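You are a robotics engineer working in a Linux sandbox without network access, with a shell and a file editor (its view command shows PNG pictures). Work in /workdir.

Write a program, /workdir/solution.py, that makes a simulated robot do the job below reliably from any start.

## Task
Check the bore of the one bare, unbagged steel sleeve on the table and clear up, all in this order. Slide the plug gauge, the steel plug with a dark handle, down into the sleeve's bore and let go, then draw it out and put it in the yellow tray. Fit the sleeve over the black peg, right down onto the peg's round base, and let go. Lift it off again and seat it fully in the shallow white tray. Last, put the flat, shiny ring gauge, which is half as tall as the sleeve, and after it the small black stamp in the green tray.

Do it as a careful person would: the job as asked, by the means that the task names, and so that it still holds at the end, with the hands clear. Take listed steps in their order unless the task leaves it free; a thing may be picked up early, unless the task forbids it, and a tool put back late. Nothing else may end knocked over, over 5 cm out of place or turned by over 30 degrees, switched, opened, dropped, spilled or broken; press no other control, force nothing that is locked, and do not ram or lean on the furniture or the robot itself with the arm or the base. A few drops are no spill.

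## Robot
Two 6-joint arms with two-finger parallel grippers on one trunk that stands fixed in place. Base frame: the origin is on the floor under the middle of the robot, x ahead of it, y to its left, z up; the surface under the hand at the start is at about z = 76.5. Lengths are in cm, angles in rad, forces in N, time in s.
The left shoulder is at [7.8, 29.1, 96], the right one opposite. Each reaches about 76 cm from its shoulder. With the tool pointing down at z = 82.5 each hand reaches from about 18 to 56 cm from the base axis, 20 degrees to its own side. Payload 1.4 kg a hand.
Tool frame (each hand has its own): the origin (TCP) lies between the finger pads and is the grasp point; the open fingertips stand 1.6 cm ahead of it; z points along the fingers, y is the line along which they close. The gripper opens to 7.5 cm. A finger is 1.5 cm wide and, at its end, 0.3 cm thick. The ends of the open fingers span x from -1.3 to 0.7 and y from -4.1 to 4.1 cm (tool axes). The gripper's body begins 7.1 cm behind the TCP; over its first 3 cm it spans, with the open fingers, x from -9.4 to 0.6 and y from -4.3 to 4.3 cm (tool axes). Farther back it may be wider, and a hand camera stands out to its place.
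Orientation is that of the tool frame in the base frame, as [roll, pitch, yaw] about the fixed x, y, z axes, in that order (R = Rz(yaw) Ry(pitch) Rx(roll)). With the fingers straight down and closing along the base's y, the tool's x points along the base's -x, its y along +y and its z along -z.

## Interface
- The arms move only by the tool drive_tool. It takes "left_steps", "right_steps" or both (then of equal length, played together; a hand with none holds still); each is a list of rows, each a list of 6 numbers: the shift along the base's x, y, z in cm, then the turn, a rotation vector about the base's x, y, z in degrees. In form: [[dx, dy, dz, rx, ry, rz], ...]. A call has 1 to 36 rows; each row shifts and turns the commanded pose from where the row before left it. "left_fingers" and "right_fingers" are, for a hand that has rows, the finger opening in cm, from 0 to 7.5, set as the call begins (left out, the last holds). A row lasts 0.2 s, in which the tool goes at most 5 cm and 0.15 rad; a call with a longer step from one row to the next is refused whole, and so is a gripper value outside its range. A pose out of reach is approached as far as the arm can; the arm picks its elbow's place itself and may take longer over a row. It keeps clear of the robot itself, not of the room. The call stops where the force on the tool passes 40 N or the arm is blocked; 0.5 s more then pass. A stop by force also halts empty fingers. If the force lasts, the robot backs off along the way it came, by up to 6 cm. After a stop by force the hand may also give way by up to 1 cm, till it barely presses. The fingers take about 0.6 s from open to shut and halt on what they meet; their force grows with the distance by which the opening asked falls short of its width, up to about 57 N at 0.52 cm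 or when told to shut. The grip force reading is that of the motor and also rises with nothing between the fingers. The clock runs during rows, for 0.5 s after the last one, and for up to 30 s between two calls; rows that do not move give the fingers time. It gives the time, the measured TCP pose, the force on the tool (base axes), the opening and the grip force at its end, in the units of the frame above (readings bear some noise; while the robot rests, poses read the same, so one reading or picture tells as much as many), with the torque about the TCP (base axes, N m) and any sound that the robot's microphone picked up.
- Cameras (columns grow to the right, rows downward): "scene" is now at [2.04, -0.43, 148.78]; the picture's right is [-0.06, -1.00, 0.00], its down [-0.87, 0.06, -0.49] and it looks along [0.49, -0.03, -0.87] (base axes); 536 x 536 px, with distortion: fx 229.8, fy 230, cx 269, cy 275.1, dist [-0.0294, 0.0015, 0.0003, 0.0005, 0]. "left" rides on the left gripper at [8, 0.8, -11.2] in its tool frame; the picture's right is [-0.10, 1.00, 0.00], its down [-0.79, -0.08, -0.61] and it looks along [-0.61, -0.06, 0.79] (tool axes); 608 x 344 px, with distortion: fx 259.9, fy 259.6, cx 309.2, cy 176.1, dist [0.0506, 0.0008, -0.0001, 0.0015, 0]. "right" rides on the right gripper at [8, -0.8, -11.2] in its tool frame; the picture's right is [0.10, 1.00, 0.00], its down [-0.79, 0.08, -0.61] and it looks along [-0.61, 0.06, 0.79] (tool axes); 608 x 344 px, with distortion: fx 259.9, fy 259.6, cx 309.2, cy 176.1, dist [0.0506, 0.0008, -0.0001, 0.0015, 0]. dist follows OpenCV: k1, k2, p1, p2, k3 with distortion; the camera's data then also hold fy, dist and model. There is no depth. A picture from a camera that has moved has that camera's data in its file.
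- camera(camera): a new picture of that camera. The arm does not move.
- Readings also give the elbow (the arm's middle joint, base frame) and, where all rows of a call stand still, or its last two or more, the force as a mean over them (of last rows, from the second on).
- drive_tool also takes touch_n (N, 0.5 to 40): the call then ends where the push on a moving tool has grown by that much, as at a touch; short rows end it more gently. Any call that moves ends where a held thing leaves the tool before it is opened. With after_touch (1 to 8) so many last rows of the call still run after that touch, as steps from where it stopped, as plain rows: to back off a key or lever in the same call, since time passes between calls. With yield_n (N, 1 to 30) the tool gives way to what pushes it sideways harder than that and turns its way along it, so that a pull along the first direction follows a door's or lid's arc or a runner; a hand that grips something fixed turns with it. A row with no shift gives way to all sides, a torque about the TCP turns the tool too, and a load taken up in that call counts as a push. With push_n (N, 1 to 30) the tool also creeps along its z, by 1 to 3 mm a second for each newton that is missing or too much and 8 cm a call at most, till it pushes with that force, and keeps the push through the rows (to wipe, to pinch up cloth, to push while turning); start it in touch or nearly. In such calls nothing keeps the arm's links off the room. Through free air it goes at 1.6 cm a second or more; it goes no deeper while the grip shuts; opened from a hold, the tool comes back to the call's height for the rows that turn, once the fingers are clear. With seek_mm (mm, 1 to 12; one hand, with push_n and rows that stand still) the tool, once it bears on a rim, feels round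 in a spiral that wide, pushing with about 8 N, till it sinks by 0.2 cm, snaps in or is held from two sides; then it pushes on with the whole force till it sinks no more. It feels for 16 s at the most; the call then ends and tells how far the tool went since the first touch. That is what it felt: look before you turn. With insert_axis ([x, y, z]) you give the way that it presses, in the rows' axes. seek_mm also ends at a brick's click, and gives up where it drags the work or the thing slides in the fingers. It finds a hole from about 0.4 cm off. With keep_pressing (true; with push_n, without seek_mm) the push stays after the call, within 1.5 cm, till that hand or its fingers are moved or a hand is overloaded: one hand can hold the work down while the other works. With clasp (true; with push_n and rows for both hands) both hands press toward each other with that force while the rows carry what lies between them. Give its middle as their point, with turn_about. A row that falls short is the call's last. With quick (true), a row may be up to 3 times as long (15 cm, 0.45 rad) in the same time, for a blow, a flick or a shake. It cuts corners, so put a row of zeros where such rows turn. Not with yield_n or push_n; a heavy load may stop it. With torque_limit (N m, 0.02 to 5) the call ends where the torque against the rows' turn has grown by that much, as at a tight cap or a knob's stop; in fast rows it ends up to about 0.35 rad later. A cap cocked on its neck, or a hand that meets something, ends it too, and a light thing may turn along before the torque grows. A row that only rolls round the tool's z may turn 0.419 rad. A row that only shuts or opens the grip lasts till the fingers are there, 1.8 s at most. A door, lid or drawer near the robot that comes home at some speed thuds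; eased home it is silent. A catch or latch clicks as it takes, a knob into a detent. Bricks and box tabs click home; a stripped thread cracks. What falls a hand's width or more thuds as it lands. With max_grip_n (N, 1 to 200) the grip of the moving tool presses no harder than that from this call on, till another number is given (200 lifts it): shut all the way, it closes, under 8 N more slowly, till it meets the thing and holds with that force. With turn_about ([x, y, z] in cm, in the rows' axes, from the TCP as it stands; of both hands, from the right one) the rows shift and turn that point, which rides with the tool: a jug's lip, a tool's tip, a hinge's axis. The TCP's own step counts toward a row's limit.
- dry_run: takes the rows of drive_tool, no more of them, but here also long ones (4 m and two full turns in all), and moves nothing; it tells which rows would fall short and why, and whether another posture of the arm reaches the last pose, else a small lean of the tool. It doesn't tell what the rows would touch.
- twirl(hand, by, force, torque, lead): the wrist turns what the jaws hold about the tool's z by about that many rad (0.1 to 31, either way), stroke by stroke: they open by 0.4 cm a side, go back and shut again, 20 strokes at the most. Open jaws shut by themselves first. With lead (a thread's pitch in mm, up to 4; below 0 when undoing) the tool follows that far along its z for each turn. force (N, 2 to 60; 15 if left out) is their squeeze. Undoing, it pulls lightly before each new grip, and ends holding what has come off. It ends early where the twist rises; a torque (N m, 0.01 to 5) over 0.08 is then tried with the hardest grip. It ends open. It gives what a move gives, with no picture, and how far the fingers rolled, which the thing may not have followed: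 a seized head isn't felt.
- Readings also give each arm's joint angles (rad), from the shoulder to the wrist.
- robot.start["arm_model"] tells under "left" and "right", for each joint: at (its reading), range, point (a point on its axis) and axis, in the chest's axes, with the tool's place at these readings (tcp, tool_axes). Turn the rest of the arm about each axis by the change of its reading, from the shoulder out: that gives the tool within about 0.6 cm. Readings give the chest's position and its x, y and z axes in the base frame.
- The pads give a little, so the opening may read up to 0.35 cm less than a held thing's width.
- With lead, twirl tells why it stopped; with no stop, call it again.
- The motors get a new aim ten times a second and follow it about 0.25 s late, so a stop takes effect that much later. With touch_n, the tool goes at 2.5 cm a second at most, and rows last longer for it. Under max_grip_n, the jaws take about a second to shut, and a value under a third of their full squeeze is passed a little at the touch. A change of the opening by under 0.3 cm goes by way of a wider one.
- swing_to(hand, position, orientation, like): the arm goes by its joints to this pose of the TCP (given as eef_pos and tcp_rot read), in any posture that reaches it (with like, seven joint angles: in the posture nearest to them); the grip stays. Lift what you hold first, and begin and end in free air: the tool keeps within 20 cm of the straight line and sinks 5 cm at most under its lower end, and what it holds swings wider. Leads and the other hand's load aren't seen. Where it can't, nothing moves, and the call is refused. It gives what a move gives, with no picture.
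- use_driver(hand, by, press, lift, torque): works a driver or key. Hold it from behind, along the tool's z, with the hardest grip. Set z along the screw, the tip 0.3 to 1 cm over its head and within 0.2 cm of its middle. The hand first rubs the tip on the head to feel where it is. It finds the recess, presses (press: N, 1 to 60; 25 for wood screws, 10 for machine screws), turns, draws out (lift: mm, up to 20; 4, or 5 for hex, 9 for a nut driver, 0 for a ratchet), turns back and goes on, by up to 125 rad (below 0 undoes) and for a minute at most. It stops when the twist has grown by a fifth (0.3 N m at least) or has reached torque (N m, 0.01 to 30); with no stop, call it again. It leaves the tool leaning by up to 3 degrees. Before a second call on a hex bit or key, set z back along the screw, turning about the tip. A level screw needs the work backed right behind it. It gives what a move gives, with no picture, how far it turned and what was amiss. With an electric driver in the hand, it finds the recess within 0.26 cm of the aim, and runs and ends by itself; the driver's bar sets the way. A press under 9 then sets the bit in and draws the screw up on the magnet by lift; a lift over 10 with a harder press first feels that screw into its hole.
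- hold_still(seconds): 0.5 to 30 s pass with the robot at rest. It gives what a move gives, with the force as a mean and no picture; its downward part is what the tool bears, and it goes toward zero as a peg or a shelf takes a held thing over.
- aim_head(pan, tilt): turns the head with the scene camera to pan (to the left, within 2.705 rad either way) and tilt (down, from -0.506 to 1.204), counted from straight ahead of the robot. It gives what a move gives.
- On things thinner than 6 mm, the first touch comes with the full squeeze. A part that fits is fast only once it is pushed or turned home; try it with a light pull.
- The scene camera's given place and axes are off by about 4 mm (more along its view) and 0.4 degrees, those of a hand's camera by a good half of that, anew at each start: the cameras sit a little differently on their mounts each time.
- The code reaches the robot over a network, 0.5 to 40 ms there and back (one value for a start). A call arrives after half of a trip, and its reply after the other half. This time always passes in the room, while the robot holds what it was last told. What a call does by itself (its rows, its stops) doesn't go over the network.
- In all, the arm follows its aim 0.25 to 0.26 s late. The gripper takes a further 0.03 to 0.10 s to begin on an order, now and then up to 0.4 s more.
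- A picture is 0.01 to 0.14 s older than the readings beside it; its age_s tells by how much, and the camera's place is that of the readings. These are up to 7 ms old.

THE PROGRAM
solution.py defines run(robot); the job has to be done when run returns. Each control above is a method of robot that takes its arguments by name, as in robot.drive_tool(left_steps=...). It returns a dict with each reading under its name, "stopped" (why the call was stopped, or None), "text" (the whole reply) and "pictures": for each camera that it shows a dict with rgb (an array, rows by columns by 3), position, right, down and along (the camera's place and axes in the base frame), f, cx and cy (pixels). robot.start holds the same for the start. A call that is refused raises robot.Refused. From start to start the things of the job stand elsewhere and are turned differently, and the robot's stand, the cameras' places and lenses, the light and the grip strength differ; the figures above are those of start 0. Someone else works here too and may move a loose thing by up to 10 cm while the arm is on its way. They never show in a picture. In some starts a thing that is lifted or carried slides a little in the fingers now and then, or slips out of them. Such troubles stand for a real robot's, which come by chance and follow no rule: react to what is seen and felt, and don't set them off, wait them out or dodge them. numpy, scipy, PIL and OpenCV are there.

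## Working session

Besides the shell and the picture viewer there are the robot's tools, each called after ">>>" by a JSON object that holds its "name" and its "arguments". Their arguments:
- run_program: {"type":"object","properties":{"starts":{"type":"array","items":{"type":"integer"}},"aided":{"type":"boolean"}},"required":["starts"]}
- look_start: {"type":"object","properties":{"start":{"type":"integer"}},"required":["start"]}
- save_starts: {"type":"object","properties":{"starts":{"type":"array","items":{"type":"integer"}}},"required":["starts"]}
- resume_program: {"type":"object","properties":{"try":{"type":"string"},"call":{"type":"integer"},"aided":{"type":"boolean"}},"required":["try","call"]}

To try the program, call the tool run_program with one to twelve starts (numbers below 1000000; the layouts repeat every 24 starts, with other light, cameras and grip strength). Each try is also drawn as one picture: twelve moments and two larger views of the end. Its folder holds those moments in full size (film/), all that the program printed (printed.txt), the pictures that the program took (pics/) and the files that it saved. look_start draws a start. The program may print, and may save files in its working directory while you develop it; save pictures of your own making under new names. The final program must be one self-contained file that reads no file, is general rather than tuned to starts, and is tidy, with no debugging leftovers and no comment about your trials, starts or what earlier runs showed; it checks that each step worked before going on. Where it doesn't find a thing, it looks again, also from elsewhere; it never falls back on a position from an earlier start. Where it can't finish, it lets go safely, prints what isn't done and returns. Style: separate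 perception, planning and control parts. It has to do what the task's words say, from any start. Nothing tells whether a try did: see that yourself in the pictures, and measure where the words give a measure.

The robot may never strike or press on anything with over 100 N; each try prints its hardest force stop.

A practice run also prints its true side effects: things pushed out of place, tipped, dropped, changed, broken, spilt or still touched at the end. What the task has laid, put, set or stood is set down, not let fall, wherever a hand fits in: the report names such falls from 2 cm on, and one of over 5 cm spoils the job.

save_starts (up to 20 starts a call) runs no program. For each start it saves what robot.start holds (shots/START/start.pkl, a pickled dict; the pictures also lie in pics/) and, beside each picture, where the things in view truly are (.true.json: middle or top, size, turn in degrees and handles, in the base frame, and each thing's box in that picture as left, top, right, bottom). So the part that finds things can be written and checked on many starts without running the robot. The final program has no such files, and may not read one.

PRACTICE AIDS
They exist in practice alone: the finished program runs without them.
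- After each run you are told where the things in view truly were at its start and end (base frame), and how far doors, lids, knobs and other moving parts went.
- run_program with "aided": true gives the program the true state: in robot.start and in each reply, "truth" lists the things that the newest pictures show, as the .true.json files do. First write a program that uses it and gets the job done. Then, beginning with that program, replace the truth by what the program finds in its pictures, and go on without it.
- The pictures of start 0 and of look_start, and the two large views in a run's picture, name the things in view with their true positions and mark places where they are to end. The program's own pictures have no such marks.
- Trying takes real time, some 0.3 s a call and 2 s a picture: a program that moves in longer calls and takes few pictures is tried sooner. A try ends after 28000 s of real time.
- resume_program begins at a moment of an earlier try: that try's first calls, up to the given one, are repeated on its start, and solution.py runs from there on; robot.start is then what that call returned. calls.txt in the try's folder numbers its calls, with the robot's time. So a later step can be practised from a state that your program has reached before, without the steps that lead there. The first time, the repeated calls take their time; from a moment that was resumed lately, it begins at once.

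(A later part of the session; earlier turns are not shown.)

```bash
cd /workdir; cat src/b_view.py src/c_world.py
```

```text
# ======================================================================================
# Perception: edges of known shapes in one picture
# ======================================================================================

CONTRAST = {"grey": 10.0, "dark": 25.0, "yellow": 25.0, "green": 12.0}
BLURS = np.array([0.7, 1.0, 1.5, 2.2, 3.2, 4.5, 6.0])


def sample(image, pixels):
    """Bilinear look-up of any array of pixel places."""
    flat = pixels.reshape(-1, 2).astype(np.float32)
    count = len(flat)
    flat = np.concatenate([flat, np.zeros((1024 - count % 1024, 2), np.float32)]).reshape(-1, 1024, 2)
    values = cv2.remap(image, flat, None, cv2.INTER_LINEAR, borderMode=cv2.BORDER_CONSTANT)
    return values.reshape((-1,) + image.shape[2:])[:count].reshape(pixels.shape[:-1] + image.shape[2:])


def camera_pose(picture):
    axes = np.array([picture["right"], picture["down"], picture["along"]], float).T
    return pose(picture["position"], Rotation.from_matrix(axes).as_matrix())


class View:
    """A picture, its lens, the camera's given and estimated poses, and the robot's parts in the way."""

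    def __init__(self, source, picture):
        self.source, self.lens = source, picture
        self.camera = self.given = camera_pose(picture)
        self.size = np.array(picture["rgb"].shape[1::-1])
        red, green, blue = cv2.split(picture["rgb"].astype(np.float32))
        grey = (red + green + blue) / 3
        self.paint = {"grey": grey, "dark": -grey, "yellow": np.minimum(red, green) - blue,
                      "green": green - np.maximum(red, blue)}
        self.arms, self.slopes = [], {}

    @property
    def eye(self):
        return self.camera[:3, 3]

    def scale(self, point):
        """Pixels to the centimetre at a point."""
        return self.lens["f"] / np.linalg.norm(point - self.eye)

    def pixels(self, seen):
        """Pixels of points given in camera axes."""
        depth = np.maximum(seen[..., 2], 0.5)
        x, y = np.clip(seen[..., 0] / depth, -2, 2), np.clip(seen[..., 1] / depth, -2, 2)
        k1, k2, p1, p2, k3 = self.lens.get("dist", np.zeros(5))
        r2 = x * x + y * y
        gain = 1 + r2 * (k1 + r2 * (k2 + r2 * k3))
        u = x * gain + 2 * p1 * x * y + p2 * (r2 + 2 * x * x)
        v = y * gain + p1 * (r2 + 2 * y * y) + 2 * p2 * x * y
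        return np.stack([self.lens["f"] * u + self.lens["cx"],
                         self.lens.get("fy", self.lens["f"]) * v + self.lens["cy"]], -1)

    def project(self, points):
        return self.pixels(apply(inverse(self.camera), points))

    def shows(self, points, blockers=(), dark=False):
        """Which points lie in the frame and clear of the blockers' (solid, pose) pairs.

        Dark points do not show against a dark blocker behind them either.
        """
        seen = apply(inverse(self.camera), points)
        at = self.pixels(seen)
        keep = (seen[:, 2] > 3) & (at > 3).all(1) & (at < self.size - 4).all(1)
        for solid, place in blockers:
            if keep.any():
                back, margin = inverse(place), min(2.5 / self.scale(place[:3, 3]), 0.6)
                enter, leave = solid.span(apply(back, self.eye[None])[0], apply(back, points), margin)
                keep &= ~((enter < leave) & ((enter < 1) | (dark & (solid.paint == "dark"))))
        return keep

    def slope(self, paint, blur):
        """Gradient of a paint, scaled so that a sharp step reads as its height."""
        blur = BLURS[np.abs(BLURS - blur).argmin()]
        if (paint, blur) not in self.slopes:
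            smooth = cv2.GaussianBlur(self.paint[paint], (0, 0), blur)
            gain = np.sqrt(2 * np.pi * (blur ** 2 + 1)) / 8
            self.slopes[paint, blur] = cv2.merge([cv2.Sobel(smooth, -1, 1, 0, scale=gain),
                                                  cv2.Sobel(smooth, -1, 0, 1, scale=gain)])
        return self.slopes[paint, blur]


@dataclass
class Contour:
    """Visible edge points of a thing in its own axes, with their outward normals in the picture.

    The weights give each paint the same say; they would add up to 1 if nothing were hidden.
    """
    points: np.ndarray
    normals: np.ndarray
    paints: np.ndarray
    weights: np.ndarray

    def __len__(self):
        return len(self.points)

    @property
    def share(self):
        return self.weights.sum()

    def only(self, which):
        return Contour(self.points[which], self.normals[which], self.paints[which], self.weights[which])

    def gradients(self, view, pixels, blur):
        """The picture's step across and along each edge, in units of its paint's contrast.

        The points run along the last axis but one. Steel may be lighter or darker than what
        is behind it; the other paints must fall off outward.
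        """
        across, along = np.zeros((2,) + pixels.shape[:-1], np.float32)
        for paint in np.unique(self.paints):
            which = self.paints == paint
            slope = sample(view.slope(paint, blur), pixels[..., which, :]) / CONTRAST[paint]
            nx, ny = self.normals[which].T
            step = -(slope[..., 0] * nx + slope[..., 1] * ny)
            across[..., which] = np.abs(step) if paint == "grey" else step
            along[..., which] = np.abs(slope[..., 0] * ny - slope[..., 1] * nx)
        return across, along

    def agreement(self, view, pixels, blur):
        """Up to 1: how far the picture has edges of the right way at these pixels."""
        across, along = self.gradients(view, pixels, blur)
        return np.maximum((across - along) / (np.abs(across) + along + 1), -0.2) @ self.weights / self.share

    def nearest_edges(self, view, pixels, reach):
        """Distance along each normal to the likeliest edge nearby, and how far to trust it."""
        steps = np.arange(-reach - 0.5, reach + 0.51, 0.5)
        across, along = self.gradients(view, pixels + steps[:, None, None] * self.normals, 0.7)
        strength = across * (across > 0.8 * along)
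        before, middle, after = strength[:-2], strength[1:-1], strength[2:]
        peaks = np.where((middle >= before) & (middle > after) & (before > 0) & (after > 0), middle, 0)
        best = (np.sqrt(peaks) * np.exp(-0.5 * (steps[1:-1, None] / (0.7 * reach)) ** 2)).argmax(0)
        low, top, high, found = (a[best, np.arange(len(best))] for a in (before, middle, after, peaks))
        offset = steps[1:-1][best] + 0.25 * (high - low) / np.maximum(2 * top - low - high, 1e-6)
        return np.where(found > 0, offset, 0), found ** 2 / (found ** 2 + 1)


def ring_edges(rings, eye):
    """Edges inside a bore that show through its mouth."""
    for radius, z in rings:
        mouth, top = rings[0]
        points, outward = arc(radius, z, count=40), arc(1, 0, count=40)
        exits = points + (eye - points) * (top - z) / max(eye[2] - z, 1e-3)
        seen = (np.linalg.norm(exits[:, :2], axis=1) < mouth + (0.01 if z == top else -0.12)) & (eye[2] > top)
        yield points[seen], np.cross(UP, outward[seen]), outward[seen], np.full(seen.sum(), "grey")


def solid_edges(solid, others, eye):
    """Outline of a solid, for steel also its front creases, where its thing leaves them in sight."""
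    sight = eye - solid.points
    front_a, front_b = (solid.side_a * sight).sum(1) > 0, (solid.side_b * sight).sum(1) > 0
    seen = (front_a != front_b) | (front_a & front_b & solid.sharp & (solid.paint == "grey"))
    for other in others:
        enter, leave = other.span(eye, solid.points[seen], 0.02)
        seen[seen] = ~((enter < leave) & ((enter < 1) | (other.paint == solid.paint)))
    outward = solid.side_a[seen] + solid.side_b[seen]
    return solid.points[seen], solid.tangents[seen], outward, np.full(seen.sum(), solid.paint)


def contour_of(view, solids, rings, at, blockers=()):
    """What the view should show of solids at a pose."""
    eye = apply(inverse(at), view.eye[None])[0]
    edges = [solid_edges(solid, [s for s in solids if s is not solid], eye) for solid in solids]
    points, tangents, outward, paints = map(np.concatenate, zip(*edges, *ring_edges(rings, eye)))
    keep = view.shows(apply(at, points), blockers, paints == "dark")
    here, ahead, out = (view.project(apply(at, (points + 0.02 * step)[keep])) for step in (0, tangents, outward))
    normals = unit(ahead - here)[:, ::-1] * [1, -1]
    normals *= np.where((normals * (out - here)).sum(1) < 0, -1, 1)[:, None]
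    _, kind, counts = np.unique(paints, return_inverse=True, return_counts=True)
    return Contour(points[keep], normals, paints[keep], 1 / (len(counts) * counts[kind[keep]]))


def shading_of(view, shape, places, blockers=()):
    """From 0 to 1 for each pose: is the thing lighter and darker where it should be?"""
    if shape.shading is None:
        return np.ones(len(places))
    eye = apply(inverse(places[0]), view.eye[None])[0]
    facing = places @ pose(axes=spin(UP, np.arctan2(eye[1], eye[0])))
    levels = []
    for points in shape.shading:
        points = points[view.shows(apply(facing[0], points), blockers)]
        if len(points) < 3:
            return np.full(len(places), 0.7)
        levels.append(sample(view.paint["grey"], view.project(apply(facing, points))))
    light = levels[0].mean(1) - (2.0 * levels[0].std(1) if len(shape.rings) == 1 else 0)
    dark = np.max([level.mean(1) for level in levels[1:]], axis=0)
    return np.clip((1 - dark / np.maximum(light, 1)) / 0.15, 0, 1)


def scan(view, shape, rest, spots, step, blockers, count=5):
    """The likeliest poses of a thing that rests in a given way on one of the spots."""
    turns = [0.0] if shape.round and lean_of(rest) % np.pi < 0.1 else \
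        np.arange(0, np.pi if lean_of(rest) < 0.1 else 2 * np.pi, min(1.5 * step / shape.half[0], 0.35))
    tiles = np.floor(spots / (0.14 * (view.eye[2] - TABLE) + 1))
    scores, places = [np.zeros(0)], [np.zeros((0, 4, 4))]
    for tile in np.unique(tiles, axis=0):
        inside = spots[(tiles == tile).all(1)]
        inside = np.r_[inside.mean(0)[None], inside]
        for angle in turns:
            stack = pose(np.c_[inside, np.full(len(inside), TABLE)], spin(UP, angle)) @ rest
            contour = contour_of(view, shape.solids, shape.rings, stack[0])
            if contour.share > 0.4:
                pixels = view.project(apply(stack, contour.points))
                score = contour.agreement(view, pixels, 0.55 * step * view.scale(stack[0, :3, 3]))
                scores.append(score * (0.5 + 0.5 * shading_of(view, shape, stack)))
                places.append(stack)
    scores, places, best = np.concatenate(scores), np.concatenate(places), []
    while len(best) < count and scores.max(initial=0) > 0.1:
        place = places[scores.argmax()]
        scores[apart(places, place) < 2.5] = 0
        if contour_of(view, shape.solids, shape.rings, place, blockers).share > 0.4:
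            best.append(place)
    return best


# ======================================================================================
# Perception: one joint estimate of the arms, the cameras and the things
# ======================================================================================

def spread_of(shift, swing):
    return np.r_[np.broadcast_to(shift, 3), np.broadcast_to(swing, 3)]


SLACK = spread_of(0.13, 0.35 * DEG)
SEEN = 0.22
FOUND = {"peg": 0.36, "yellow tray": 0.42, "green tray": 0.42, "white tray": 0.5,
         "stamp": 0.42, "sleeve": 0.34, "ring": 0.42, "plug": 0.28}


class Estimate:
    """A Gaussian over named blocks of numbers."""
    STEP = 1e-4

    def __init__(self):
        self.mean, self.cov, self.slots = np.zeros(0), np.zeros((0, 0)), {}

    def fade(self, key, spread, keep=0.0):
        """Let a block forget: wholly, so that it is zero with that spread, or but for a part."""
        if key not in self.slots:
            self.slots[key] = slice(len(self.mean), len(self.mean) + len(spread))
            self.mean, self.cov = np.pad(self.mean, (0, len(spread))), np.pad(self.cov, (0, len(spread)))
        slot = self.slots[key]
        self.mean[slot] *= keep
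        self.cov[slot] *= keep
        self.cov[:, slot] *= keep
        self.loosen(key, spread * np.sqrt(1 - keep ** 2))

    def loosen(self, key, spread):
        """Add doubt: a spread for each number, or rows that each are one sigma of a joint change."""
        changes = np.diag(spread) if np.ndim(spread) == 1 else spread
        self.cov[self.slots[key], self.slots[key]] += changes.T @ changes

    def probes(self, state):
        """The state itself, then the state with each number changed a little."""
        return state + self.STEP * np.eye(len(state) + 1, len(state), -1)

    def updated(self, state, slope, miss, weight):
        """Mean and covariance after measurements that miss by so much at this state."""
        info = slope.T @ (slope * weight[:, None])
        cov = np.linalg.solve(np.eye(len(state)) + self.cov @ info, self.cov)
        return self.mean + cov @ slope.T @ (weight * (miss + slope @ (state - self.mean))), (cov + cov.T) / 2


@dataclass
class Thing:
    """Where a thing is kept: its pose in its host's axes (a hand, another thing or none)."""
    host: str
    anchor: np.ndarray
    missing: bool = False


class World:
    """What is known of the arms and the things.

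    An arm's true pose differs from its reading by joint offsets, a shift of its base and
    some slack that changes as it moves; these are estimated along with the things' poses.
    """

    def __init__(self, start):
        chest = pose(start["chest position"], np.array(start["chest axes"]).T)
        self.chains = {hand: Chain(start["arm_model"][hand], chest) for hand in HANDS}
        self.reading, self.opening, self.looked_from = {}, {}, {}
        self.things, self.refuted = {}, []
        self.estimate, self.random = Estimate(), np.random.default_rng(0)
        self.read(start)
        self.mounts = {hand: inverse(self.reading[hand]) @ camera_pose(start["pictures"][hand]) for hand in HANDS}
        self.estimate.fade("scene", spread_of([0.3, 0.3, 0.5], 0.35 * DEG))
        for name in SHAPES:
            self.estimate.fade(name, np.zeros(6))
        for hand in HANDS:
            self.estimate.fade((hand, "offsets"), np.full(6, 2.2 * DEG))
            self.estimate.fade((hand, "base"), np.full(3, 2.5))
            self.estimate.fade((hand, "slack"), SLACK)
            self.estimate.fade((hand, "mount"), spread_of(0.25, 0.3 * DEG))
            self.looked_from[hand] = self.joints(hand)
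            probes = self.estimate.probes(self.estimate.mean)
            tips = self.tool(hand, probes)[:, :3, 3]
            slope = (tips[1:] - tips[0]).T / Estimate.STEP
            self.estimate.mean, self.estimate.cov = self.estimate.updated(probes[0], slope, np.zeros(3), np.ones(3))

    def read(self, reply):
        for hand in HANDS:
            axes = Rotation.from_euler("xyz", reply[f"{hand}_tcp_rot"]).as_matrix()
            self.reading[hand] = pose(reply[f"{hand}_eef_pos"], axes)
            self.opening[hand] = float(reply[f"{hand}_opening"])

    # Poses, for the best estimate or for a stack of states.

    def part(self, key, states):
        return (self.estimate.mean if states is None else states)[..., self.estimate.slots[key]]

    def joints(self, hand):
        return self.chains[hand].solve(self.reading[hand])[0]

    def tool(self, hand, states=None, joints=None):
        """The tool's true pose, now or when the joints read as given."""
        joints = self.joints(hand) if joints is None else joints
        tool = self.chains[hand].tool_at(joints + self.part((hand, "offsets"), states))
        return pose(self.part((hand, "base"), states)) @ nudged(tool, self.part((hand, "slack"), states))

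    def joints_for(self, hand, tools):
        """The joint readings that give true tool poses, and the length to spare."""
        tools = nudged(pose(-self.part((hand, "base"), None)) @ tools, -self.part((hand, "slack"), None))
        joints, spare = self.chains[hand].solve(tools)
        return joints - self.part((hand, "offsets"), None), spare

    def place(self, name, states=None):
        if name in HANDS:
            return self.tool(name, states)
        thing = self.things[name]
        own = nudged(thing.anchor, self.part(name, states))
        return own if thing.host is None else self.place(thing.host, states) @ own

    def camera(self, view, states=None):
        if view.source == "scene":
            return view.given @ nudged(np.eye(4), self.part("scene", states))
        mount = nudged(self.mounts[view.source], self.part((view.source, "mount"), states))
        return self.tool(view.source, states) @ mount

    def put(self, name, place, spread, host=None):
        """Note anew where a thing is."""
        anchor = place if host is None else inverse(self.place(host)) @ place
        self.things[name] = Thing(host, anchor)
        self.estimate.fade(name, spread)

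    def load(self, hand):
        return next((name for name, thing in self.things.items() if thing.host == hand), None)

    def play(self, name, shift):
        """The ways in which a thing may have moved by about so much, as rows of twists.

        In the fingers it mostly slides down, and it may swing about the line between the pads.
        """
        shape, thing = SHAPES[name], self.things[name]
        if thing.host in HANDS:
            down, swing = -self.tool(thing.host)[2, :3], np.array([0, 0.06, 0])
            return shift * np.r_[[np.r_[down, 0, 0, 0], np.r_[np.cross(swing, thing.anchor[:3, 3]), swing]],
                                 np.diag(spread_of(0.15, 0.02))]
        turning = 0 if shape.round and lean_of(thing.anchor) < 0.1 else 1 / shape.half[0]
        return shift * np.diag([1, 1, 0.02, 0, 0, turning])

    # Matching the estimate with a picture.

    def blockers(self, view, name, state=None):
        """The solids that may hide a thing."""
        solids = [(PLATE, np.eye(4))] + view.arms
        for hand in HANDS if view.source == "scene" else [view.source]:
            solids += hand_solids(self.tool(hand, state), self.opening[hand])[:6 if view.source == "scene" else 5]
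        for other, thing in self.things.items():
            if other != name and not thing.missing and not SHAPES[other].floor:
                solids += [(solid, self.place(other, state)) for solid in SHAPES[other].solids]
        return solids

    def contour(self, view, name, state):
        view.camera, shape = self.camera(view, state), SHAPES[name]
        return contour_of(view, shape.solids, shape.rings, self.place(name, state), self.blockers(view, name, state))

    def score(self, view, name, state):
        """How well the picture bears out a thing's pose, and the share of it that is in sight."""
        contour, place = self.contour(view, name, state), self.place(name, state)
        if len(contour) < 10:
            return 0.0, 0.0
        blur = 0.7 if view.source == "scene" else 1.0
        edges = contour.agreement(view, view.project(apply(place, contour.points)), blur)
        shading = shading_of(view, SHAPES[name], place[None], self.blockers(view, name, state))[0]
        return edges * (0.5 + 0.5 * shading), contour.share

    def climb(self, view, names, state, basis, count):
        """Cross-entropy search for the state that best fits the edges; basis rows are one sigma long."""
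        middle, cov = np.zeros(len(basis)), np.eye(len(basis))
        for stage in range(7):
            offsets = self.random.multivariate_normal(middle, cov, count if stage == 0 else max(count // 4, 120))
            states = state + offsets @ basis
            back, tracks = inverse(self.camera(view, states)), []
            for name in names:
                contour = self.contour(view, name, state + middle @ basis)
                if len(contour) >= 10:
                    tracks.append((contour, view.pixels(apply(back @ self.place(name, states), contour.points))))
            if not tracks:
                break
            scatter = np.median(np.concatenate([pixels.std(0).max(1) for _, pixels in tracks]))
            scores = sum(len(c) * c.agreement(view, pixels, 0.5 * scatter) for c, pixels in tracks)
            best = offsets[np.argsort(-scores)[:14]]
            middle, cov = best.mean(0), 1.2 * np.cov(best.T) + 0.06 * cov
            if scatter < 1.2:
                break
        return state + middle @ basis

    def nudge(self, view, name, state, cov):
        """Search one thing's pose alone."""
        sizes, ways = np.linalg.eigh(cov)
        basis = np.zeros((6, len(state)))
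        basis[:, self.estimate.slots[name]] = (ways * np.sqrt(np.maximum(sizes, 0))).T
        return self.climb(view, [name], state, basis, 600 if self.things[name].host in HANDS else 250)

    def lock_on(self, view, names):
        """Search the camera's pose, then that of each thing, as far as they are in doubt."""
        state, cov = self.estimate.mean, self.estimate.cov
        cameras = self.camera(view, self.estimate.probes(state))
        slope = twist_between(cameras[0], cameras[1:]).T / Estimate.STEP
        doubt = slope @ cov @ slope.T
        basis = np.linalg.solve(np.linalg.cholesky(doubt), slope @ cov)
        marks = [name for name in names if not self.things[name].missing and self.things[name].host not in HANDS]
        state = self.climb(view, marks, state, 1.3 * basis, 3000 if doubt[3:, 3:].trace() > (2 * DEG) ** 2 else 500)
        for name in names:
            slot = self.estimate.slots[name]
            state = self.nudge(view, name, state, 2 * (cov - basis.T @ basis)[slot, slot])
        return state

    def fit(self, view, names, state):
        """Update the estimate from the edges of things, and of the empty fingers."""
        hand = view.source
        for reach in (3, 2, 2) if hand in HANDS else (1.5, 1.5):
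            probes = self.estimate.probes(state)
            back = inverse(self.camera(view, probes))
            tracks = [(self.contour(view, name, state), self.place(name, probes), 1.0 if SHAPES[name].floor else 0.5, reach)
                      for name in names]
            if hand in HANDS and not self.load(hand):
                for side, solids in FINGERS.items():
                    places = self.tool(hand, probes) @ pose([0, side * self.opening[hand] / 2, 0])
                    contour = contour_of(view, solids, (), places[0])
                    tracks.append((contour.only(contour.points[:, 2] > -0.9), places, 1.0, reach ** 2 - 1))
            rows = []
            for contour, places, noise, far in tracks:
                if len(contour) >= 6:
                    pixels = view.pixels(apply(back @ places, contour.points))
                    miss, trust = contour.nearest_edges(view, pixels[0], far)
                    weight = trust / (1 + (2.5 * miss / far) ** 2)
                    weight *= min(1.0, 16 / max(weight.sum(), 1)) / noise ** 2
                    rows.append((((pixels[1:] - pixels[0]) * contour.normals).sum(-1).T / Estimate.STEP, miss, weight))
            if not rows:
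                return
            state, cov = self.estimate.updated(state, *map(np.concatenate, zip(*rows)))
        self.estimate.mean, self.estimate.cov = state, cov
        view.camera = self.camera(view)

    def observe(self, source, picture):
        """Take in a picture. Returns its view and the names of the things that it bears out."""
        view, travel = View(source, picture), 0.0
        if source == "scene":
            view.arms = [solid for hand in HANDS for solid in self.chains[hand].solids(self.joints(hand))]
        else:
            self.reading[source] = view.given @ inverse(self.mounts[source])
            travel = np.abs(self.joints(source) - self.looked_from[source]).sum()
            self.estimate.fade((source, "slack"), SLACK, np.exp(-0.03 - travel))
            self.estimate.loosen((source, "offsets"), np.full(6, 0.08 * DEG * np.sqrt(travel)))
            self.looked_from[source] = self.joints(source)
        names = [name for name, thing in self.things.items() if thing.host not in HANDS or thing.host == source]
        for name in names:
            self.estimate.loosen(name, self.play(name, 0.2 + min(travel, 0.4) if name == self.load(source) else 0.03))
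        state, seen = self.lock_on(view, names), []
        for name in names:
            score, share = self.score(view, name, state)
            if share > 0.25 and score > SEEN + 0.15 * self.things[name].missing:
                seen.append(name)
                self.things[name].missing = False
            elif share > 0.6:
                self.things[name].missing = True
            if name not in seen:
                state[self.estimate.slots[name]] = self.part(name, None)
        self.fit(view, seen, state)
        return view, seen

    # Finding things.

    def free_spots(self, view, name, step, near):
        """Places on the table within reach and in sight where no other thing stands."""
        spots = np.mgrid[-10:80:step, -75:75:step].reshape(2, -1).T
        reach = np.min([np.linalg.norm(spots - chain.foot[:2], axis=1) for chain in self.chains.values()], axis=0)
        spots = spots[reach < 72 if near is None else np.linalg.norm(spots - near[:2, 3], axis=1) < 14]
        points = np.c_[spots, np.full(len(spots), TABLE + 0.5)]
        free = view.shows(points, [(PLATE, np.eye(4))])
        for other, thing in self.things.items():
            if other != name and not thing.missing and thing.host is None:
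                local, shape = apply(inverse(self.place(other)), points), SHAPES[other]
                free &= shape.gap(local) > 0.7 * SHAPES[name].half[1]
                if SHAPES[name].floor:
                    free &= (np.abs(local[:, :2]) > shape.half).any(1)
        for other, place in self.refuted:
            if other == name:
                free &= np.linalg.norm(spots - place[:2, 3], axis=1) > 1.5
        return spots[free]

    def search(self, view, name, near=None):
        """Look for a thing all over a picture, or near a pose; note its place if it is there."""
        shape, before = SHAPES[name], self.things.get(name)
        before = before and Thing(before.host, nudged(before.anchor, self.part(name, None)), True)
        step, finds = 1.0 if shape.floor else 0.5, []
        view.camera = self.camera(view)
        spots = self.free_spots(view, name, step, near)
        for place in scan(view, shape, np.eye(4), spots, step, self.blockers(view, name)):
            self.put(name, place, np.zeros(6))
            state = self.nudge(view, name, self.estimate.mean, self.play(name, 0.7 * step) ** 2)
            score, share = self.score(view, name, state)
            finds.append((score * min(1.0, share + 0.15), self.place(name, state)))
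        self.finds = finds
        score, place = max(finds, key=lambda find: find[0], default=(0.0, None))
        if score < FOUND[name]:
            self.things.pop(name, None)
            if before:
                self.things[name] = before
                self.estimate.fade(name, np.zeros(6))
                self.estimate.loosen(name, self.play(name, 0.3))
            return False
        self.put(name, place, np.zeros(6))
        self.estimate.loosen(name, self.play(name, 1.5))
        self.fit(view, [name], self.estimate.mean)
        return True
```

```bash
cd /workdir; cat src/d_plan.py src/e_control.py src/f_job.py src/z_dev.py
```

```text
# ======================================================================================
# Planning
# ======================================================================================

GRIP_HEIGHT = {"plug": 6.4, "sleeve": 2.3, "ring": 1.95, "stamp": 4.6}
PITCHES = np.arange(-15, 56, 5) * DEG
HEADINGS = np.arange(-180, 180, 7.5) * DEG
LOW_CLUTTER = 3.0


@dataclass
class Goal:
    """Where a thing is to stand: on or in a host, at one of some spots along the host's length."""
    host: str
    spots: tuple
    seat: float
    fitted: bool = False

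    @property
    def depth(self):
        return SHAPES[self.host].height - self.seat


@dataclass
class Pick:
    """A grasp: the tool's pose in the thing's axes, and the width between the fingers."""
    hand: str
    grip: np.ndarray
    width: float

    @property
    def opening(self):
        return min(self.width + 3.0, OPEN)


def hand_axes(heading, pitch):
    """Fingers down, leaning by pitch toward the heading, and closing across it."""
    return spin(UP, heading) @ spin(np.array([0, -1.0, 0]), pitch) @ np.diag([-1.0, 1, -1])


def hand_points(opening):
    """Points on the hand in tool axes, and the extra berth that each one needs."""
    points, berths = [], []
    for solid, place in hand_solids(np.eye(4), opening):
        bulky = solid in (PALM, LENS)
        own = np.r_[solid.corners, solid.points[::1 if bulky else 4]]
        points.append(apply(place, own))
        berths.append(np.full(len(own), 0.5 * bulky))
    return np.concatenate(points), np.concatenate(berths)


def gaps(world, points, ignore):
    """How far points are from the robot's base plate and from the things not ignored."""
    out = PLATE.gap(points)
    for name, thing in world.things.items():
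        if name not in ignore and thing.host not in HANDS:
            out = np.minimum(out, SHAPES[name].gap(apply(inverse(world.place(name)), points)))
    return out


def penalty(value, least, enough):
    """Nothing where there is enough, 1 at the least, and endless below that."""
    return np.where(value < least, np.inf, np.clip((enough - value) / (enough - least), 0, 1) ** 2)


def posture_costs(world, hand, name, stations, opening):
    """How awkward each series of tool poses is; stations has the shape (series, poses, 4, 4)."""
    joints, spare = world.joints_for(hand, stations)
    costs = (penalty(world.chains[hand].room(joints).min(1), 0.04, 0.2) + 1.5 * penalty(spare.min(1), 0.4, 4.0)
             + 0.6 * (joints[:, 0, 4] - np.pi / 2) ** 2 + 0.1 * joints[:, 0, 5] ** 2)
    able = np.isfinite(costs)
    points, berths = hand_points(opening)
    points = apply(stations[able], points)
    free = np.minimum(gaps(world, points, [name]), points[..., 2] - TABLE + 2 * (berths == 0)) - berths
    costs[able] += 2 * penalty(free.min((1, 2), initial=np.inf), 0.15, 2.0)
    return costs


def approach_of(name, grasp):
    """From where the hand looks at a thing that it is about to grasp, and where it lines up."""
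    straddle = 2.0 if name in ("plug", "stamp") else SHAPES[name].height - GRIP_HEIGHT[name] + 2.3
    return raised(grasp @ pose([0, 0, -7.0]), 2.0), raised(grasp, straddle)


def arrival_of(goal, tool):
    """From where the hand looks at the host of what it carries, and where it hovers over it."""
    hover = raised(tool, goal.depth + 1.3)
    heading = unit(np.cross(hover[..., :3, 1], UP))
    return pose(0.7 * UP - 5.5 * heading) @ hover, hover


def grips_of(name, pitch):
    """The ways to grip an upright thing with the fingers leaning by pitch."""
    shape = SHAPES[name]
    turns = HEADINGS if shape.round else np.arange(4) * np.pi / 2
    axes = hand_axes(turns, pitch)
    part = shape.parts[-1][0]
    widths = 2 * np.where(np.abs(np.cos(turns)) > 0.5, part[1], part[0])
    return pose(GRIP_HEIGHT[name] * UP + 0.3 * axes[:, :, 0], axes), widths


def best_seat(world, hand, name, grip, goal, opening):
    """The cheapest pose of a gripped thing in its host's axes, with its cost."""
    host, shape = world.place(goal.host), SHAPES[name]
    seats = np.concatenate([pose([spot, 0, goal.seat], spin(UP, HEADINGS)) for spot in goal.spots])
    tools = host @ seats @ grip
    look, hover = arrival_of(goal, tools)
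    costs = posture_costs(world, hand, name, np.stack([tools, hover, look, raised(hover, 2.0)], 1), opening)
    if not goal.fitted:
        hull = apply(host @ seats, shape.hull)
        costs += penalty(gaps(world, hull, [name]).min(1), 0.3, 1.6)
        costs += penalty(gaps(world, hull, [name, goal.host]).min(1), 0.3, 1.3 * shape.height)
    return seats[costs.argmin()], costs.min()


def plan_pick(world, name, goal, hands=HANDS):
    """The hand and grasp that serve best both where a thing stands and where it is to go."""
    place, choices = world.place(name), []
    for hand in hands:
        for pitch in PITCHES:
            grips, widths = grips_of(name, pitch)
            for width in np.unique(widths):
                pick = Pick(hand, None, width)
                grasps = place @ grips[widths == width]
                look, above = approach_of(name, grasps)
                stations = np.stack([grasps, above, look, raised(grasps, 6.0)], 1)
                costs = posture_costs(world, hand, name, stations, pick.opening)
                if np.isfinite(costs.min()):
                    pick.grip = grips[widths == width][costs.argmin()]
                    cost = costs.min() + best_seat(world, hand, name, pick.grip, goal, pick.opening)[1]
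                    choices.append((cost + 2 * (pitch - 10 * DEG) ** 2 + 0.05 * width, pick))
    cost, pick = min(choices, key=lambda choice: choice[0], default=(np.inf, None))
    if not np.isfinite(cost):
        raise Trouble(f"no hand can take the {name} to the {goal.host}")
    return pick


def plan_route(world, hand, goal):
    """Joint readings for a way to a tool pose: up, across as low as is safe, and down."""
    chain, load = world.chains[hand], world.load(hand)
    points, berths = hand_points(world.opening[hand])
    ends = np.stack([world.tool(hand), goal])
    if load:
        hull = apply(inverse(ends[0]) @ world.place(load), SHAPES[load].hull)
        points, berths = np.r_[points, hull], np.r_[berths, np.zeros(len(hull))]
    margin = 1.4 if load else 2.2
    for level in np.arange(ends[:, 2, 3].min(), 108, 0.7):
        tops = world.joints_for(hand, raised(ends, np.maximum(level - ends[:, 2, 3], 0)))[0]
        tops = np.clip(tops, chain.ranges[:, 0] + 0.03, chain.ranges[:, 1] - 0.03)
        swept = apply(world.tool(hand, joints=np.linspace(*tops, 40)), points)
        if (np.minimum(gaps(world, swept, []), swept[..., 2] - TABLE - LOW_CLUTTER) - berths).min() > margin:
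            return tops
    raise Trouble("there is no free way for the hand")


def standby(world, hand, swing):
    """A high pose over the bench, swung outward by so much from straight ahead."""
    heading = swing if hand == "left" else -swing
    place = world.chains[hand].foot[:2] + 24 * np.array([np.cos(heading), np.sin(heading)])
    return pose([*place, 103], hand_axes(heading, 17 * DEG))


# ======================================================================================
# Control
# ======================================================================================

FRICTION = np.array([1.6, 6.5, 5.0, 2.4, 4.8, 3.2]) * 1e-3
CREEP = 0.6e-3


class Stopped(Trouble):
    """A move ended before its time."""


class Arm:
    """Moves one hand. Its soft joints trail their aim by a sag and by their friction."""

    def __init__(self, robot, world, hand):
        self.robot, self.world, self.hand, self.chain = robot, world, hand, world.chains[hand]
        self.aim, self.sag = world.joints(hand), np.zeros(6)

    @property
    def tool(self):
        return self.world.tool(self.hand)

    @property
    def opening(self):
        return self.world.opening[self.hand]

    def drive(self, rows, **options):
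        for first in range(0, len(rows), 36):
            reply = self.robot.drive_tool(**{f"{self.hand}_steps": rows[first:first + 36].tolist()}, **options)
            self.world.read(reply)
            if reply["stopped"] or "out of reach" in reply["text"]:
                self.aim = self.world.joints(self.hand) + self.sag
                raise Stopped(reply["stopped"] or "a pose was out of reach")

    def run(self, path, pace, touching=False):
        """Lead the joints' readings through a path, at a pace in cm a row, easing in and out."""
        before = self.world.joints(self.hand)
        path = np.r_[before[None], path]
        steps = twist_between(self.chain.tool_at(path[:-1]), self.chain.tool_at(path[1:]))
        spans = np.maximum(np.linalg.norm(steps[:, :3], axis=1) / pace, np.linalg.norm(steps[:, 3:], axis=1) / 0.09)
        marks = np.r_[0, np.cumsum(spans + 1e-6)]
        count = int(np.ceil(marks[-1])) + 2 * (marks[-1] > 3)
        speeds = np.minimum(np.minimum(np.arange(1, count + 1), np.arange(count, 0, -1)), 3)
        times = marks[-1] * np.cumsum(speeds) / speeds.sum()
        aims, lead, last, sense = [self.aim], self.aim - before, before, np.zeros(6)
        for joints in np.stack([np.interp(times, marks, column) for column in path.T], 1):
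            moving = np.abs(joints - last) > CREEP
            sense, last = np.where(moving, np.sign(joints - last), sense), np.where(moving, joints, last)
            lead = np.where(moving, self.sag + FRICTION * sense, lead)
            aims.append(joints + lead)
        self.send(np.array(aims))
        if not touching:
            after = self.world.joints(self.hand)
            lead = self.aim - after
            slid = (sense != 0) & (np.abs(after - before) > CREEP)
            self.sag = np.where(slid, lead - FRICTION * sense, np.clip(self.sag, lead - FRICTION, lead + FRICTION))

    def send(self, aims):
        tools = self.chain.tool_at(aims)
        rows = twist_between(tools[:-1], tools[1:]) / [1, 1, 1, DEG, DEG, DEG]
        split = int(np.ceil(max(np.linalg.norm(rows[:, :3], axis=1).max() / 4.8,
                                np.linalg.norm(rows[:, 3:], axis=1).max() / 8.3, 1)))
        self.aim = aims[-1]
        self.drive(np.r_[np.repeat(rows / split, split, axis=0), np.zeros((1, 6))])

    def glide(self, goal, pace, touching=False):
        """Go straight to a true tool pose."""
        line = nudged(self.tool, np.linspace(0, 1, 9)[1:, None] * twist_between(self.tool, goal))
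        joints, spare = self.world.joints_for(self.hand, line)
        if spare.min() < 0 or self.chain.room(joints[-1]) < 0:
            raise Trouble("a pose is out of reach")
        self.run(joints, pace, touching)

    def miss(self, goal):
        """How far the fingers, or the foot of what they hold, are from where a goal puts them."""
        load = self.world.load(self.hand)
        foot = (inverse(self.tool) @ self.world.place(load))[:3, 3] if load else np.zeros(3)
        shift = apply(goal, foot[None]) - apply(self.tool, foot[None])
        return max(np.linalg.norm(shift), 8 * np.linalg.norm(twist_between(self.tool, goal)[3:]))

    def reach(self, goal, pace, tolerance):
        """Go straight to a pose and correct until the readings agree with it."""
        for _ in range(6):
            if self.miss(goal) < tolerance:
                break
            self.glide(goal, pace)

    def travel(self, goal):
        """Go to a pose over whatever is in the way."""
        start, end = plan_route(self.world, self.hand, goal)
        top = self.world.tool(self.hand, joints=start)
        self.reach(top, 2.0, 0.6)
        self.run(np.linspace(self.world.joints(self.hand), end, 20)[1:], 2.2 if self.world.load(self.hand) else 3.5)
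        self.reach(goal, 1.5, 0.6)

    def fingers(self, opening):
        self.drive(np.zeros((2, 6)), **{f"{self.hand}_fingers": float(opening)})

    def relax(self):
        """Take back what the aim lies beyond the hand."""
        joints = self.world.joints(self.hand)
        self.send(np.array([self.aim, joints + np.clip(self.aim - joints, self.sag - FRICTION, self.sag + FRICTION)]))


# ======================================================================================
# The job
# ======================================================================================

ALONG = tuple(np.arange(-4.5, 4.6, 1.5))
STEPS = [
    ("slide the plug gauge into the sleeve", "plug", Goal("sleeve", (0,), 0.0, fitted=True)),
    ("put the plug gauge in the yellow tray", "plug", Goal("yellow tray", ALONG, SHAPES["yellow tray"].floor)),
    ("fit the sleeve over the peg", "sleeve", Goal("peg", (0,), 1.1, fitted=True)),
    ("seat the sleeve in the white tray", "sleeve", Goal("white tray", ALONG[1:-1], SHAPES["white tray"].floor)),
    ("put the ring gauge in the green tray", "ring", Goal("green tray", (-4, -3.2, 3.2, 4), SHAPES["green tray"].floor)),
    ("put the stamp in the green tray", "stamp", Goal("green tray", ALONG, SHAPES["green tray"].floor)),
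]
PARKED = 65 * DEG


class Job:
    def __init__(self, robot):
        self.robot, self.world = robot, World(robot.start)
        self.arms = {hand: Arm(robot, self.world, hand) for hand in HANDS}

    # Looking.

    def look(self, source):
        return self.world.observe(source, self.robot.camera(camera=source)["pictures"][source])

    def lacking(self):
        return [name for name in SHAPES if name not in self.world.things or self.world.things[name].missing]

    def park(self, hand, swing=PARKED):
        arm, goal = self.arms[hand], standby(self.world, hand, swing)
        if not self.world.load(hand) and arm.miss(goal) > 3:
            arm.travel(goal)

    def survey(self, wanted):
        """Find things with the scene camera, moving the arms out of its way as needed."""
        for swing in (PARKED, 0.0, 110 * DEG):
            for hand in HANDS:
                self.park(hand, swing)
            view, _ = self.look("scene")
            for name in self.lacking():
                self.world.search(view, name)
            if not set(wanted) & set(self.lacking()):
                return
        raise Trouble(f"cannot find the {', '.join(set(wanted) & set(self.lacking()))}")

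    def sight(self, hand, name):
        """Look with the hand; returns whether the thing is where it was thought to be."""
        before = self.world.place(name)
        view, seen = self.look(hand)
        if name not in seen and not self.world.search(view, name, near=before):
            self.survey([name])
            return False
        return apart(before, self.world.place(name)) < 1.5

    # Picking up.

    def pick(self, name, goal):
        world = self.world
        pick = plan_pick(world, name, goal)
        arm = self.arms[pick.hand]
        for hand in HANDS:
            if hand != pick.hand:
                self.park(hand)
        arm.travel(approach_of(name, world.place(name) @ pick.grip)[0])
        arm.fingers(pick.opening)
        if not self.sight(arm.hand, name):
            raise Trouble(f"the {name} has been moved")
        better = plan_pick(world, name, goal, [pick.hand])
        if arm.miss(approach_of(name, world.place(name) @ better.grip)[0]) > 2.5:
            arm.travel(approach_of(name, world.place(name) @ better.grip)[0])
        if better.opening != pick.opening:
            arm.fingers(better.opening)
        pick = better
        tolerance = 0.12 if pick.opening - pick.width < 2 else 0.2
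        for _ in range(3):
            arm.reach(approach_of(name, world.place(name) @ pick.grip)[1], 1.5, tolerance)
            if not self.sight(arm.hand, name):
                raise Trouble(f"the {name} has been moved")
            if arm.miss(approach_of(name, world.place(name) @ pick.grip)[1]) < 2 * tolerance:
                break
        arm.reach(world.place(name) @ pick.grip, 0.7, tolerance)
        if not self.sight(arm.hand, name):
            raise Trouble(f"the {name} has been moved")
        arm.reach(world.place(name) @ pick.grip, 0.7, tolerance)
        held = inverse(arm.tool) @ world.place(name)
        arm.fingers(0.0)
        if abs(arm.opening - pick.width + 0.1) > 0.45:
            raise Trouble(f"the fingers did not close on the {name}")
        world.put(name, arm.tool @ pinched(held), spread_of([0.08, 0.03, 0.08], 0.7 * DEG), arm.hand)
        return arm, pick

    # Setting down.

    def place(self, arm, name, goal, opening):
        world = self.world

        def tool_for(seat):
            return world.place(goal.host) @ seat @ inverse(world.place(name)) @ arm.tool

        def height():
            return (inverse(world.place(goal.host)) @ world.place(name))[2, 3] - goal.seat

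        for _ in range(4):
            seat, cost = best_seat(world, arm.hand, name, inverse(world.place(name)) @ arm.tool, goal, opening)
            if not np.isfinite(cost):
                raise Trouble(f"the {goal.host} is out of reach with this grip")
            arm.travel(arrival_of(goal, tool_for(seat))[0])
            if self.sight(arm.hand, goal.host):
                break
        tolerance = 0.05 if goal.fitted else 0.2
        stages = {"sleeve": (4.4, 2.7), "peg": (5.7, 4.9)}.get(goal.host, (goal.depth + 1.3, 1.0))
        arm.reach(arrival_of(goal, tool_for(seat))[1], 1.5, 0.4)
        for stage in stages:
            for _ in range(4):
                arm.reach(raised(tool_for(seat), stage), 0.6, tolerance)
                self.look(arm.hand)
                if arm.miss(raised(tool_for(seat), stage)) < 2 * tolerance:
                    break
        aim = height()
        while aim > -0.6 and height() > 0.05 and height() - aim < 1.2:
            aim -= 0.5
            arm.glide(raised(tool_for(seat), aim), 0.25, touching=True)
            note("press", aim, height())
        self.look(arm.hand)
        if height() > 0.3:
            raise Trouble(f"the {name} does not go down on the {goal.host}")
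        arm.relax()
        standing_at = world.place(goal.host) @ seat if goal.fitted else uprighted(world.place(name))
        arm.fingers(opening)
        world.put(name, raised(standing_at, TABLE + goal.seat - standing_at[2, 3]), np.zeros(6), goal.host)
        world.estimate.loosen(name, world.play(name, 0.03 if goal.fitted else 0.2))
        world.estimate.loosen(goal.host, world.play(goal.host, 0.2 if goal.fitted else 0.05))
        look, above = approach_of(name, arm.tool)
        arm.reach(above, 0.8, 0.5)
        arm.reach(look, 1.5, 1.0)
        self.look(arm.hand)

    def transfer(self, name, goal):
        arm, pick = self.pick(name, goal)
        self.lift(arm, name)
        self.place(arm, name, goal, pick.opening)

    def lift(self, arm, name):
        start = arm.tool
        arm.glide(raised(start, 1.2), 0.4)
        note("lift", twist_between(start, arm.tool))
        arm.reach(raised(start, 3.0), 0.6, 0.4)
        arm.reach(raised(start, 6.0), 1.0, 0.4)
        self.look(arm.hand)

    def run(self):
        self.survey(SHAPES)
        for words, name, goal in STEPS:
            for attempt in range(3):
                try:
                    self.transfer(name, goal)
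                    break
                except Trouble as trouble:
                    print(f"{words}: {trouble}")
                    if any(self.world.load(hand) for hand in HANDS):
                        return
            else:
                return
        for hand in HANDS:
            self.park(hand)


def pinched(held):
    """A thing's pose in tool axes once the pads have centred it and laid it flat between them."""
    axis = held[:3, 2]
    flat = turn(np.cross(axis, unit(axis * [1, 0, 1]))) @ held[:3, :3]
    return pose(held[:3, 3] * [1, 0, 1], flat)


def run(robot):
    Job(robot).run()


# ---- development hooks (not part of the final program) ----
import pickle as _pk, time as _time, os as _os, copy as _copy, traceback as _tb
np.set_printoptions(suppress=True, linewidth=220, precision=2)
_LOG = []
_NAMES = {'bare steel sleeve': 'sleeve', 'plug gauge': 'plug', 'black bore gauge peg': 'peg', '30 mm ring gauge': 'ring', 'pre-inked inspection stamp': 'stamp', 'yellow sample tray': 'yellow tray', 'green bore-ok tray': 'green tray', 'white to-measure tray': 'white tray'}
_S = {'n': 0, 'truth': {}, 'calls': 0, 'f': None}
def note(*a):
    if _S['f']:
        _S['f'].write('[%d] ' % _S['calls'] + ' '.join('%.2f' % x if isinstance(x, float) else str(x) for x in a) + '\n'); _S['f'].flush()
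class _Robot:
    def __init__(s, r): s._r = r; s.start = r.start; s.Refused = r.Refused
    def __getattr__(s, name):
        f = getattr(s._r, name)
        def g(**k):
            o = f(**k); _S['calls'] += 1
            if 'truth' in o and name == 'camera': _S['truth'] = {_NAMES[t['name']]: t for t in o['truth'] if t['name'] in _NAMES and 'centre' in t}
            if name != 'camera':
                _LOG.append((_S['calls'], name, k, {a: b for a, b in o.items() if a not in ('pictures', 'truth')}))
                extra = [l for l in o['text'].split('\n') if not l.startswith(('clock', 'left_', 'right_', 'chest', 'head pan', 'left joints allow', 'right joints allow'))]
                if o.get('stopped') or extra: note('  !', name, o.get('stopped'), extra)
                for h in HANDS:
                    if h + '_fingers' in k: note('  fingers', h, k[h + '_fingers'], '->', o[h + '_opening'], o[h + '_gripper_force'], 't', o['clock'])
            return o
        return g
def _hook():
    ob = World.observe
    def observe(w, source, picture):
        _S['n'] += 1; _os.makedirs('looks', exist_ok=True)
        p = dict(picture); p['rgb'] = cv2.imencode('.png', picture['rgb'])[1]
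        _pk.dump((dict(vars(w), things={k: vars(t) for k, t in w.things.items()}, estimate=vars(w.estimate), chains={k: vars(c) for k, c in w.chains.items()}), source, p, _S['truth']), open('looks/%03d.pkl' % _S['n'], 'wb'))
        before = w.tool(source) if source in HANDS else None
        v, seen = ob(w, source, picture); txt = []
        for n in w.things:
            sc, sh = w.score(v, n, None)
            if sh > .25:
                e = ''
                if n in _S['truth'] and n in ('plug', 'sleeve', 'ring', 'stamp', 'peg'):
                    t = _S['truth'][n]; c = apply(w.place(n), np.array([[0, 0, {'plug': 5.5, 'sleeve': 1.75, 'ring': .9, 'stamp': 3.4, 'peg': 2.9}[n]]]))[0]
                    e = '[%.1f %.1f %.1f' % tuple(c - t['centre']) + (' t%s/%.0f]' % (t['tilt'], lean_of(w.place(n)) / DEG) if t['tilt'] or w.things[n].host in HANDS else ']')
                txt.append('%s%s %.2f/%.1f%s' % (n[:3], '' if n in seen else '?', sc, sh, e))
        tw = twist_between(before, w.tool(source)) if before is not None else np.zeros(6)
        note('look', _S['n'], source, 'd%.2f/%.1f' % (np.linalg.norm(tw[:3]), np.linalg.norm(tw[3:]) / DEG), ' '.join(txt))
        return v, seen
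    World.observe = observe
    se = World.search
    def search(w, view, name, near=None):
        r = se(w, view, name, near); note('search', name, near is not None, r, [(round(float(f[0]), 2), f[1][:3, 3].round(1).tolist()) for f in sorted(getattr(w, 'finds', []), key=lambda f: -f[0])[:2]]); w.finds = []; return r
    World.search = search
    re_ = Arm.reach
    def reach(a, goal, pace, tol):
        c = _S['calls']; m0 = a.miss(goal); re_(a, goal, pace, tol)
        if _S['calls'] > c and tol < .3: note('  reach %.2f->%.2f (tol %.2f) in %d' % (m0, a.miss(goal), tol, _S['calls'] - c))
    Arm.reach = reach
    pp = plan_pick
    def pp2(world, name, goal, hands=HANDS):
        p = pp(world, name, goal, hands); T = world.place(name) @ p.grip
        note('plan', name, goal.host, p.hand, 'pitch %.0f' % (180 - lean_of(T) / DEG), 'heading %.0f' % (np.arctan2(-T[0, 1], T[1, 1]) / DEG), 'w', float(p.width)); return p
    globals()['plan_pick'] = pp2
_run = run
def run(robot):
    _S['f'] = open('dev.txt', 'w'); _hook(); t0 = _time.time()
    pr = print
    globals()['print'] = lambda *a: (pr(*a), note('PRINT', *a))
    try: _run(_Robot(robot))
    except Exception: note(_tb.format_exc()); pr(_tb.format_exc()[-600:])
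    finally:
        note('end', _time.time() - t0, _time.process_time()); _pk.dump(_LOG, open('moves.pkl', 'wb'))
```

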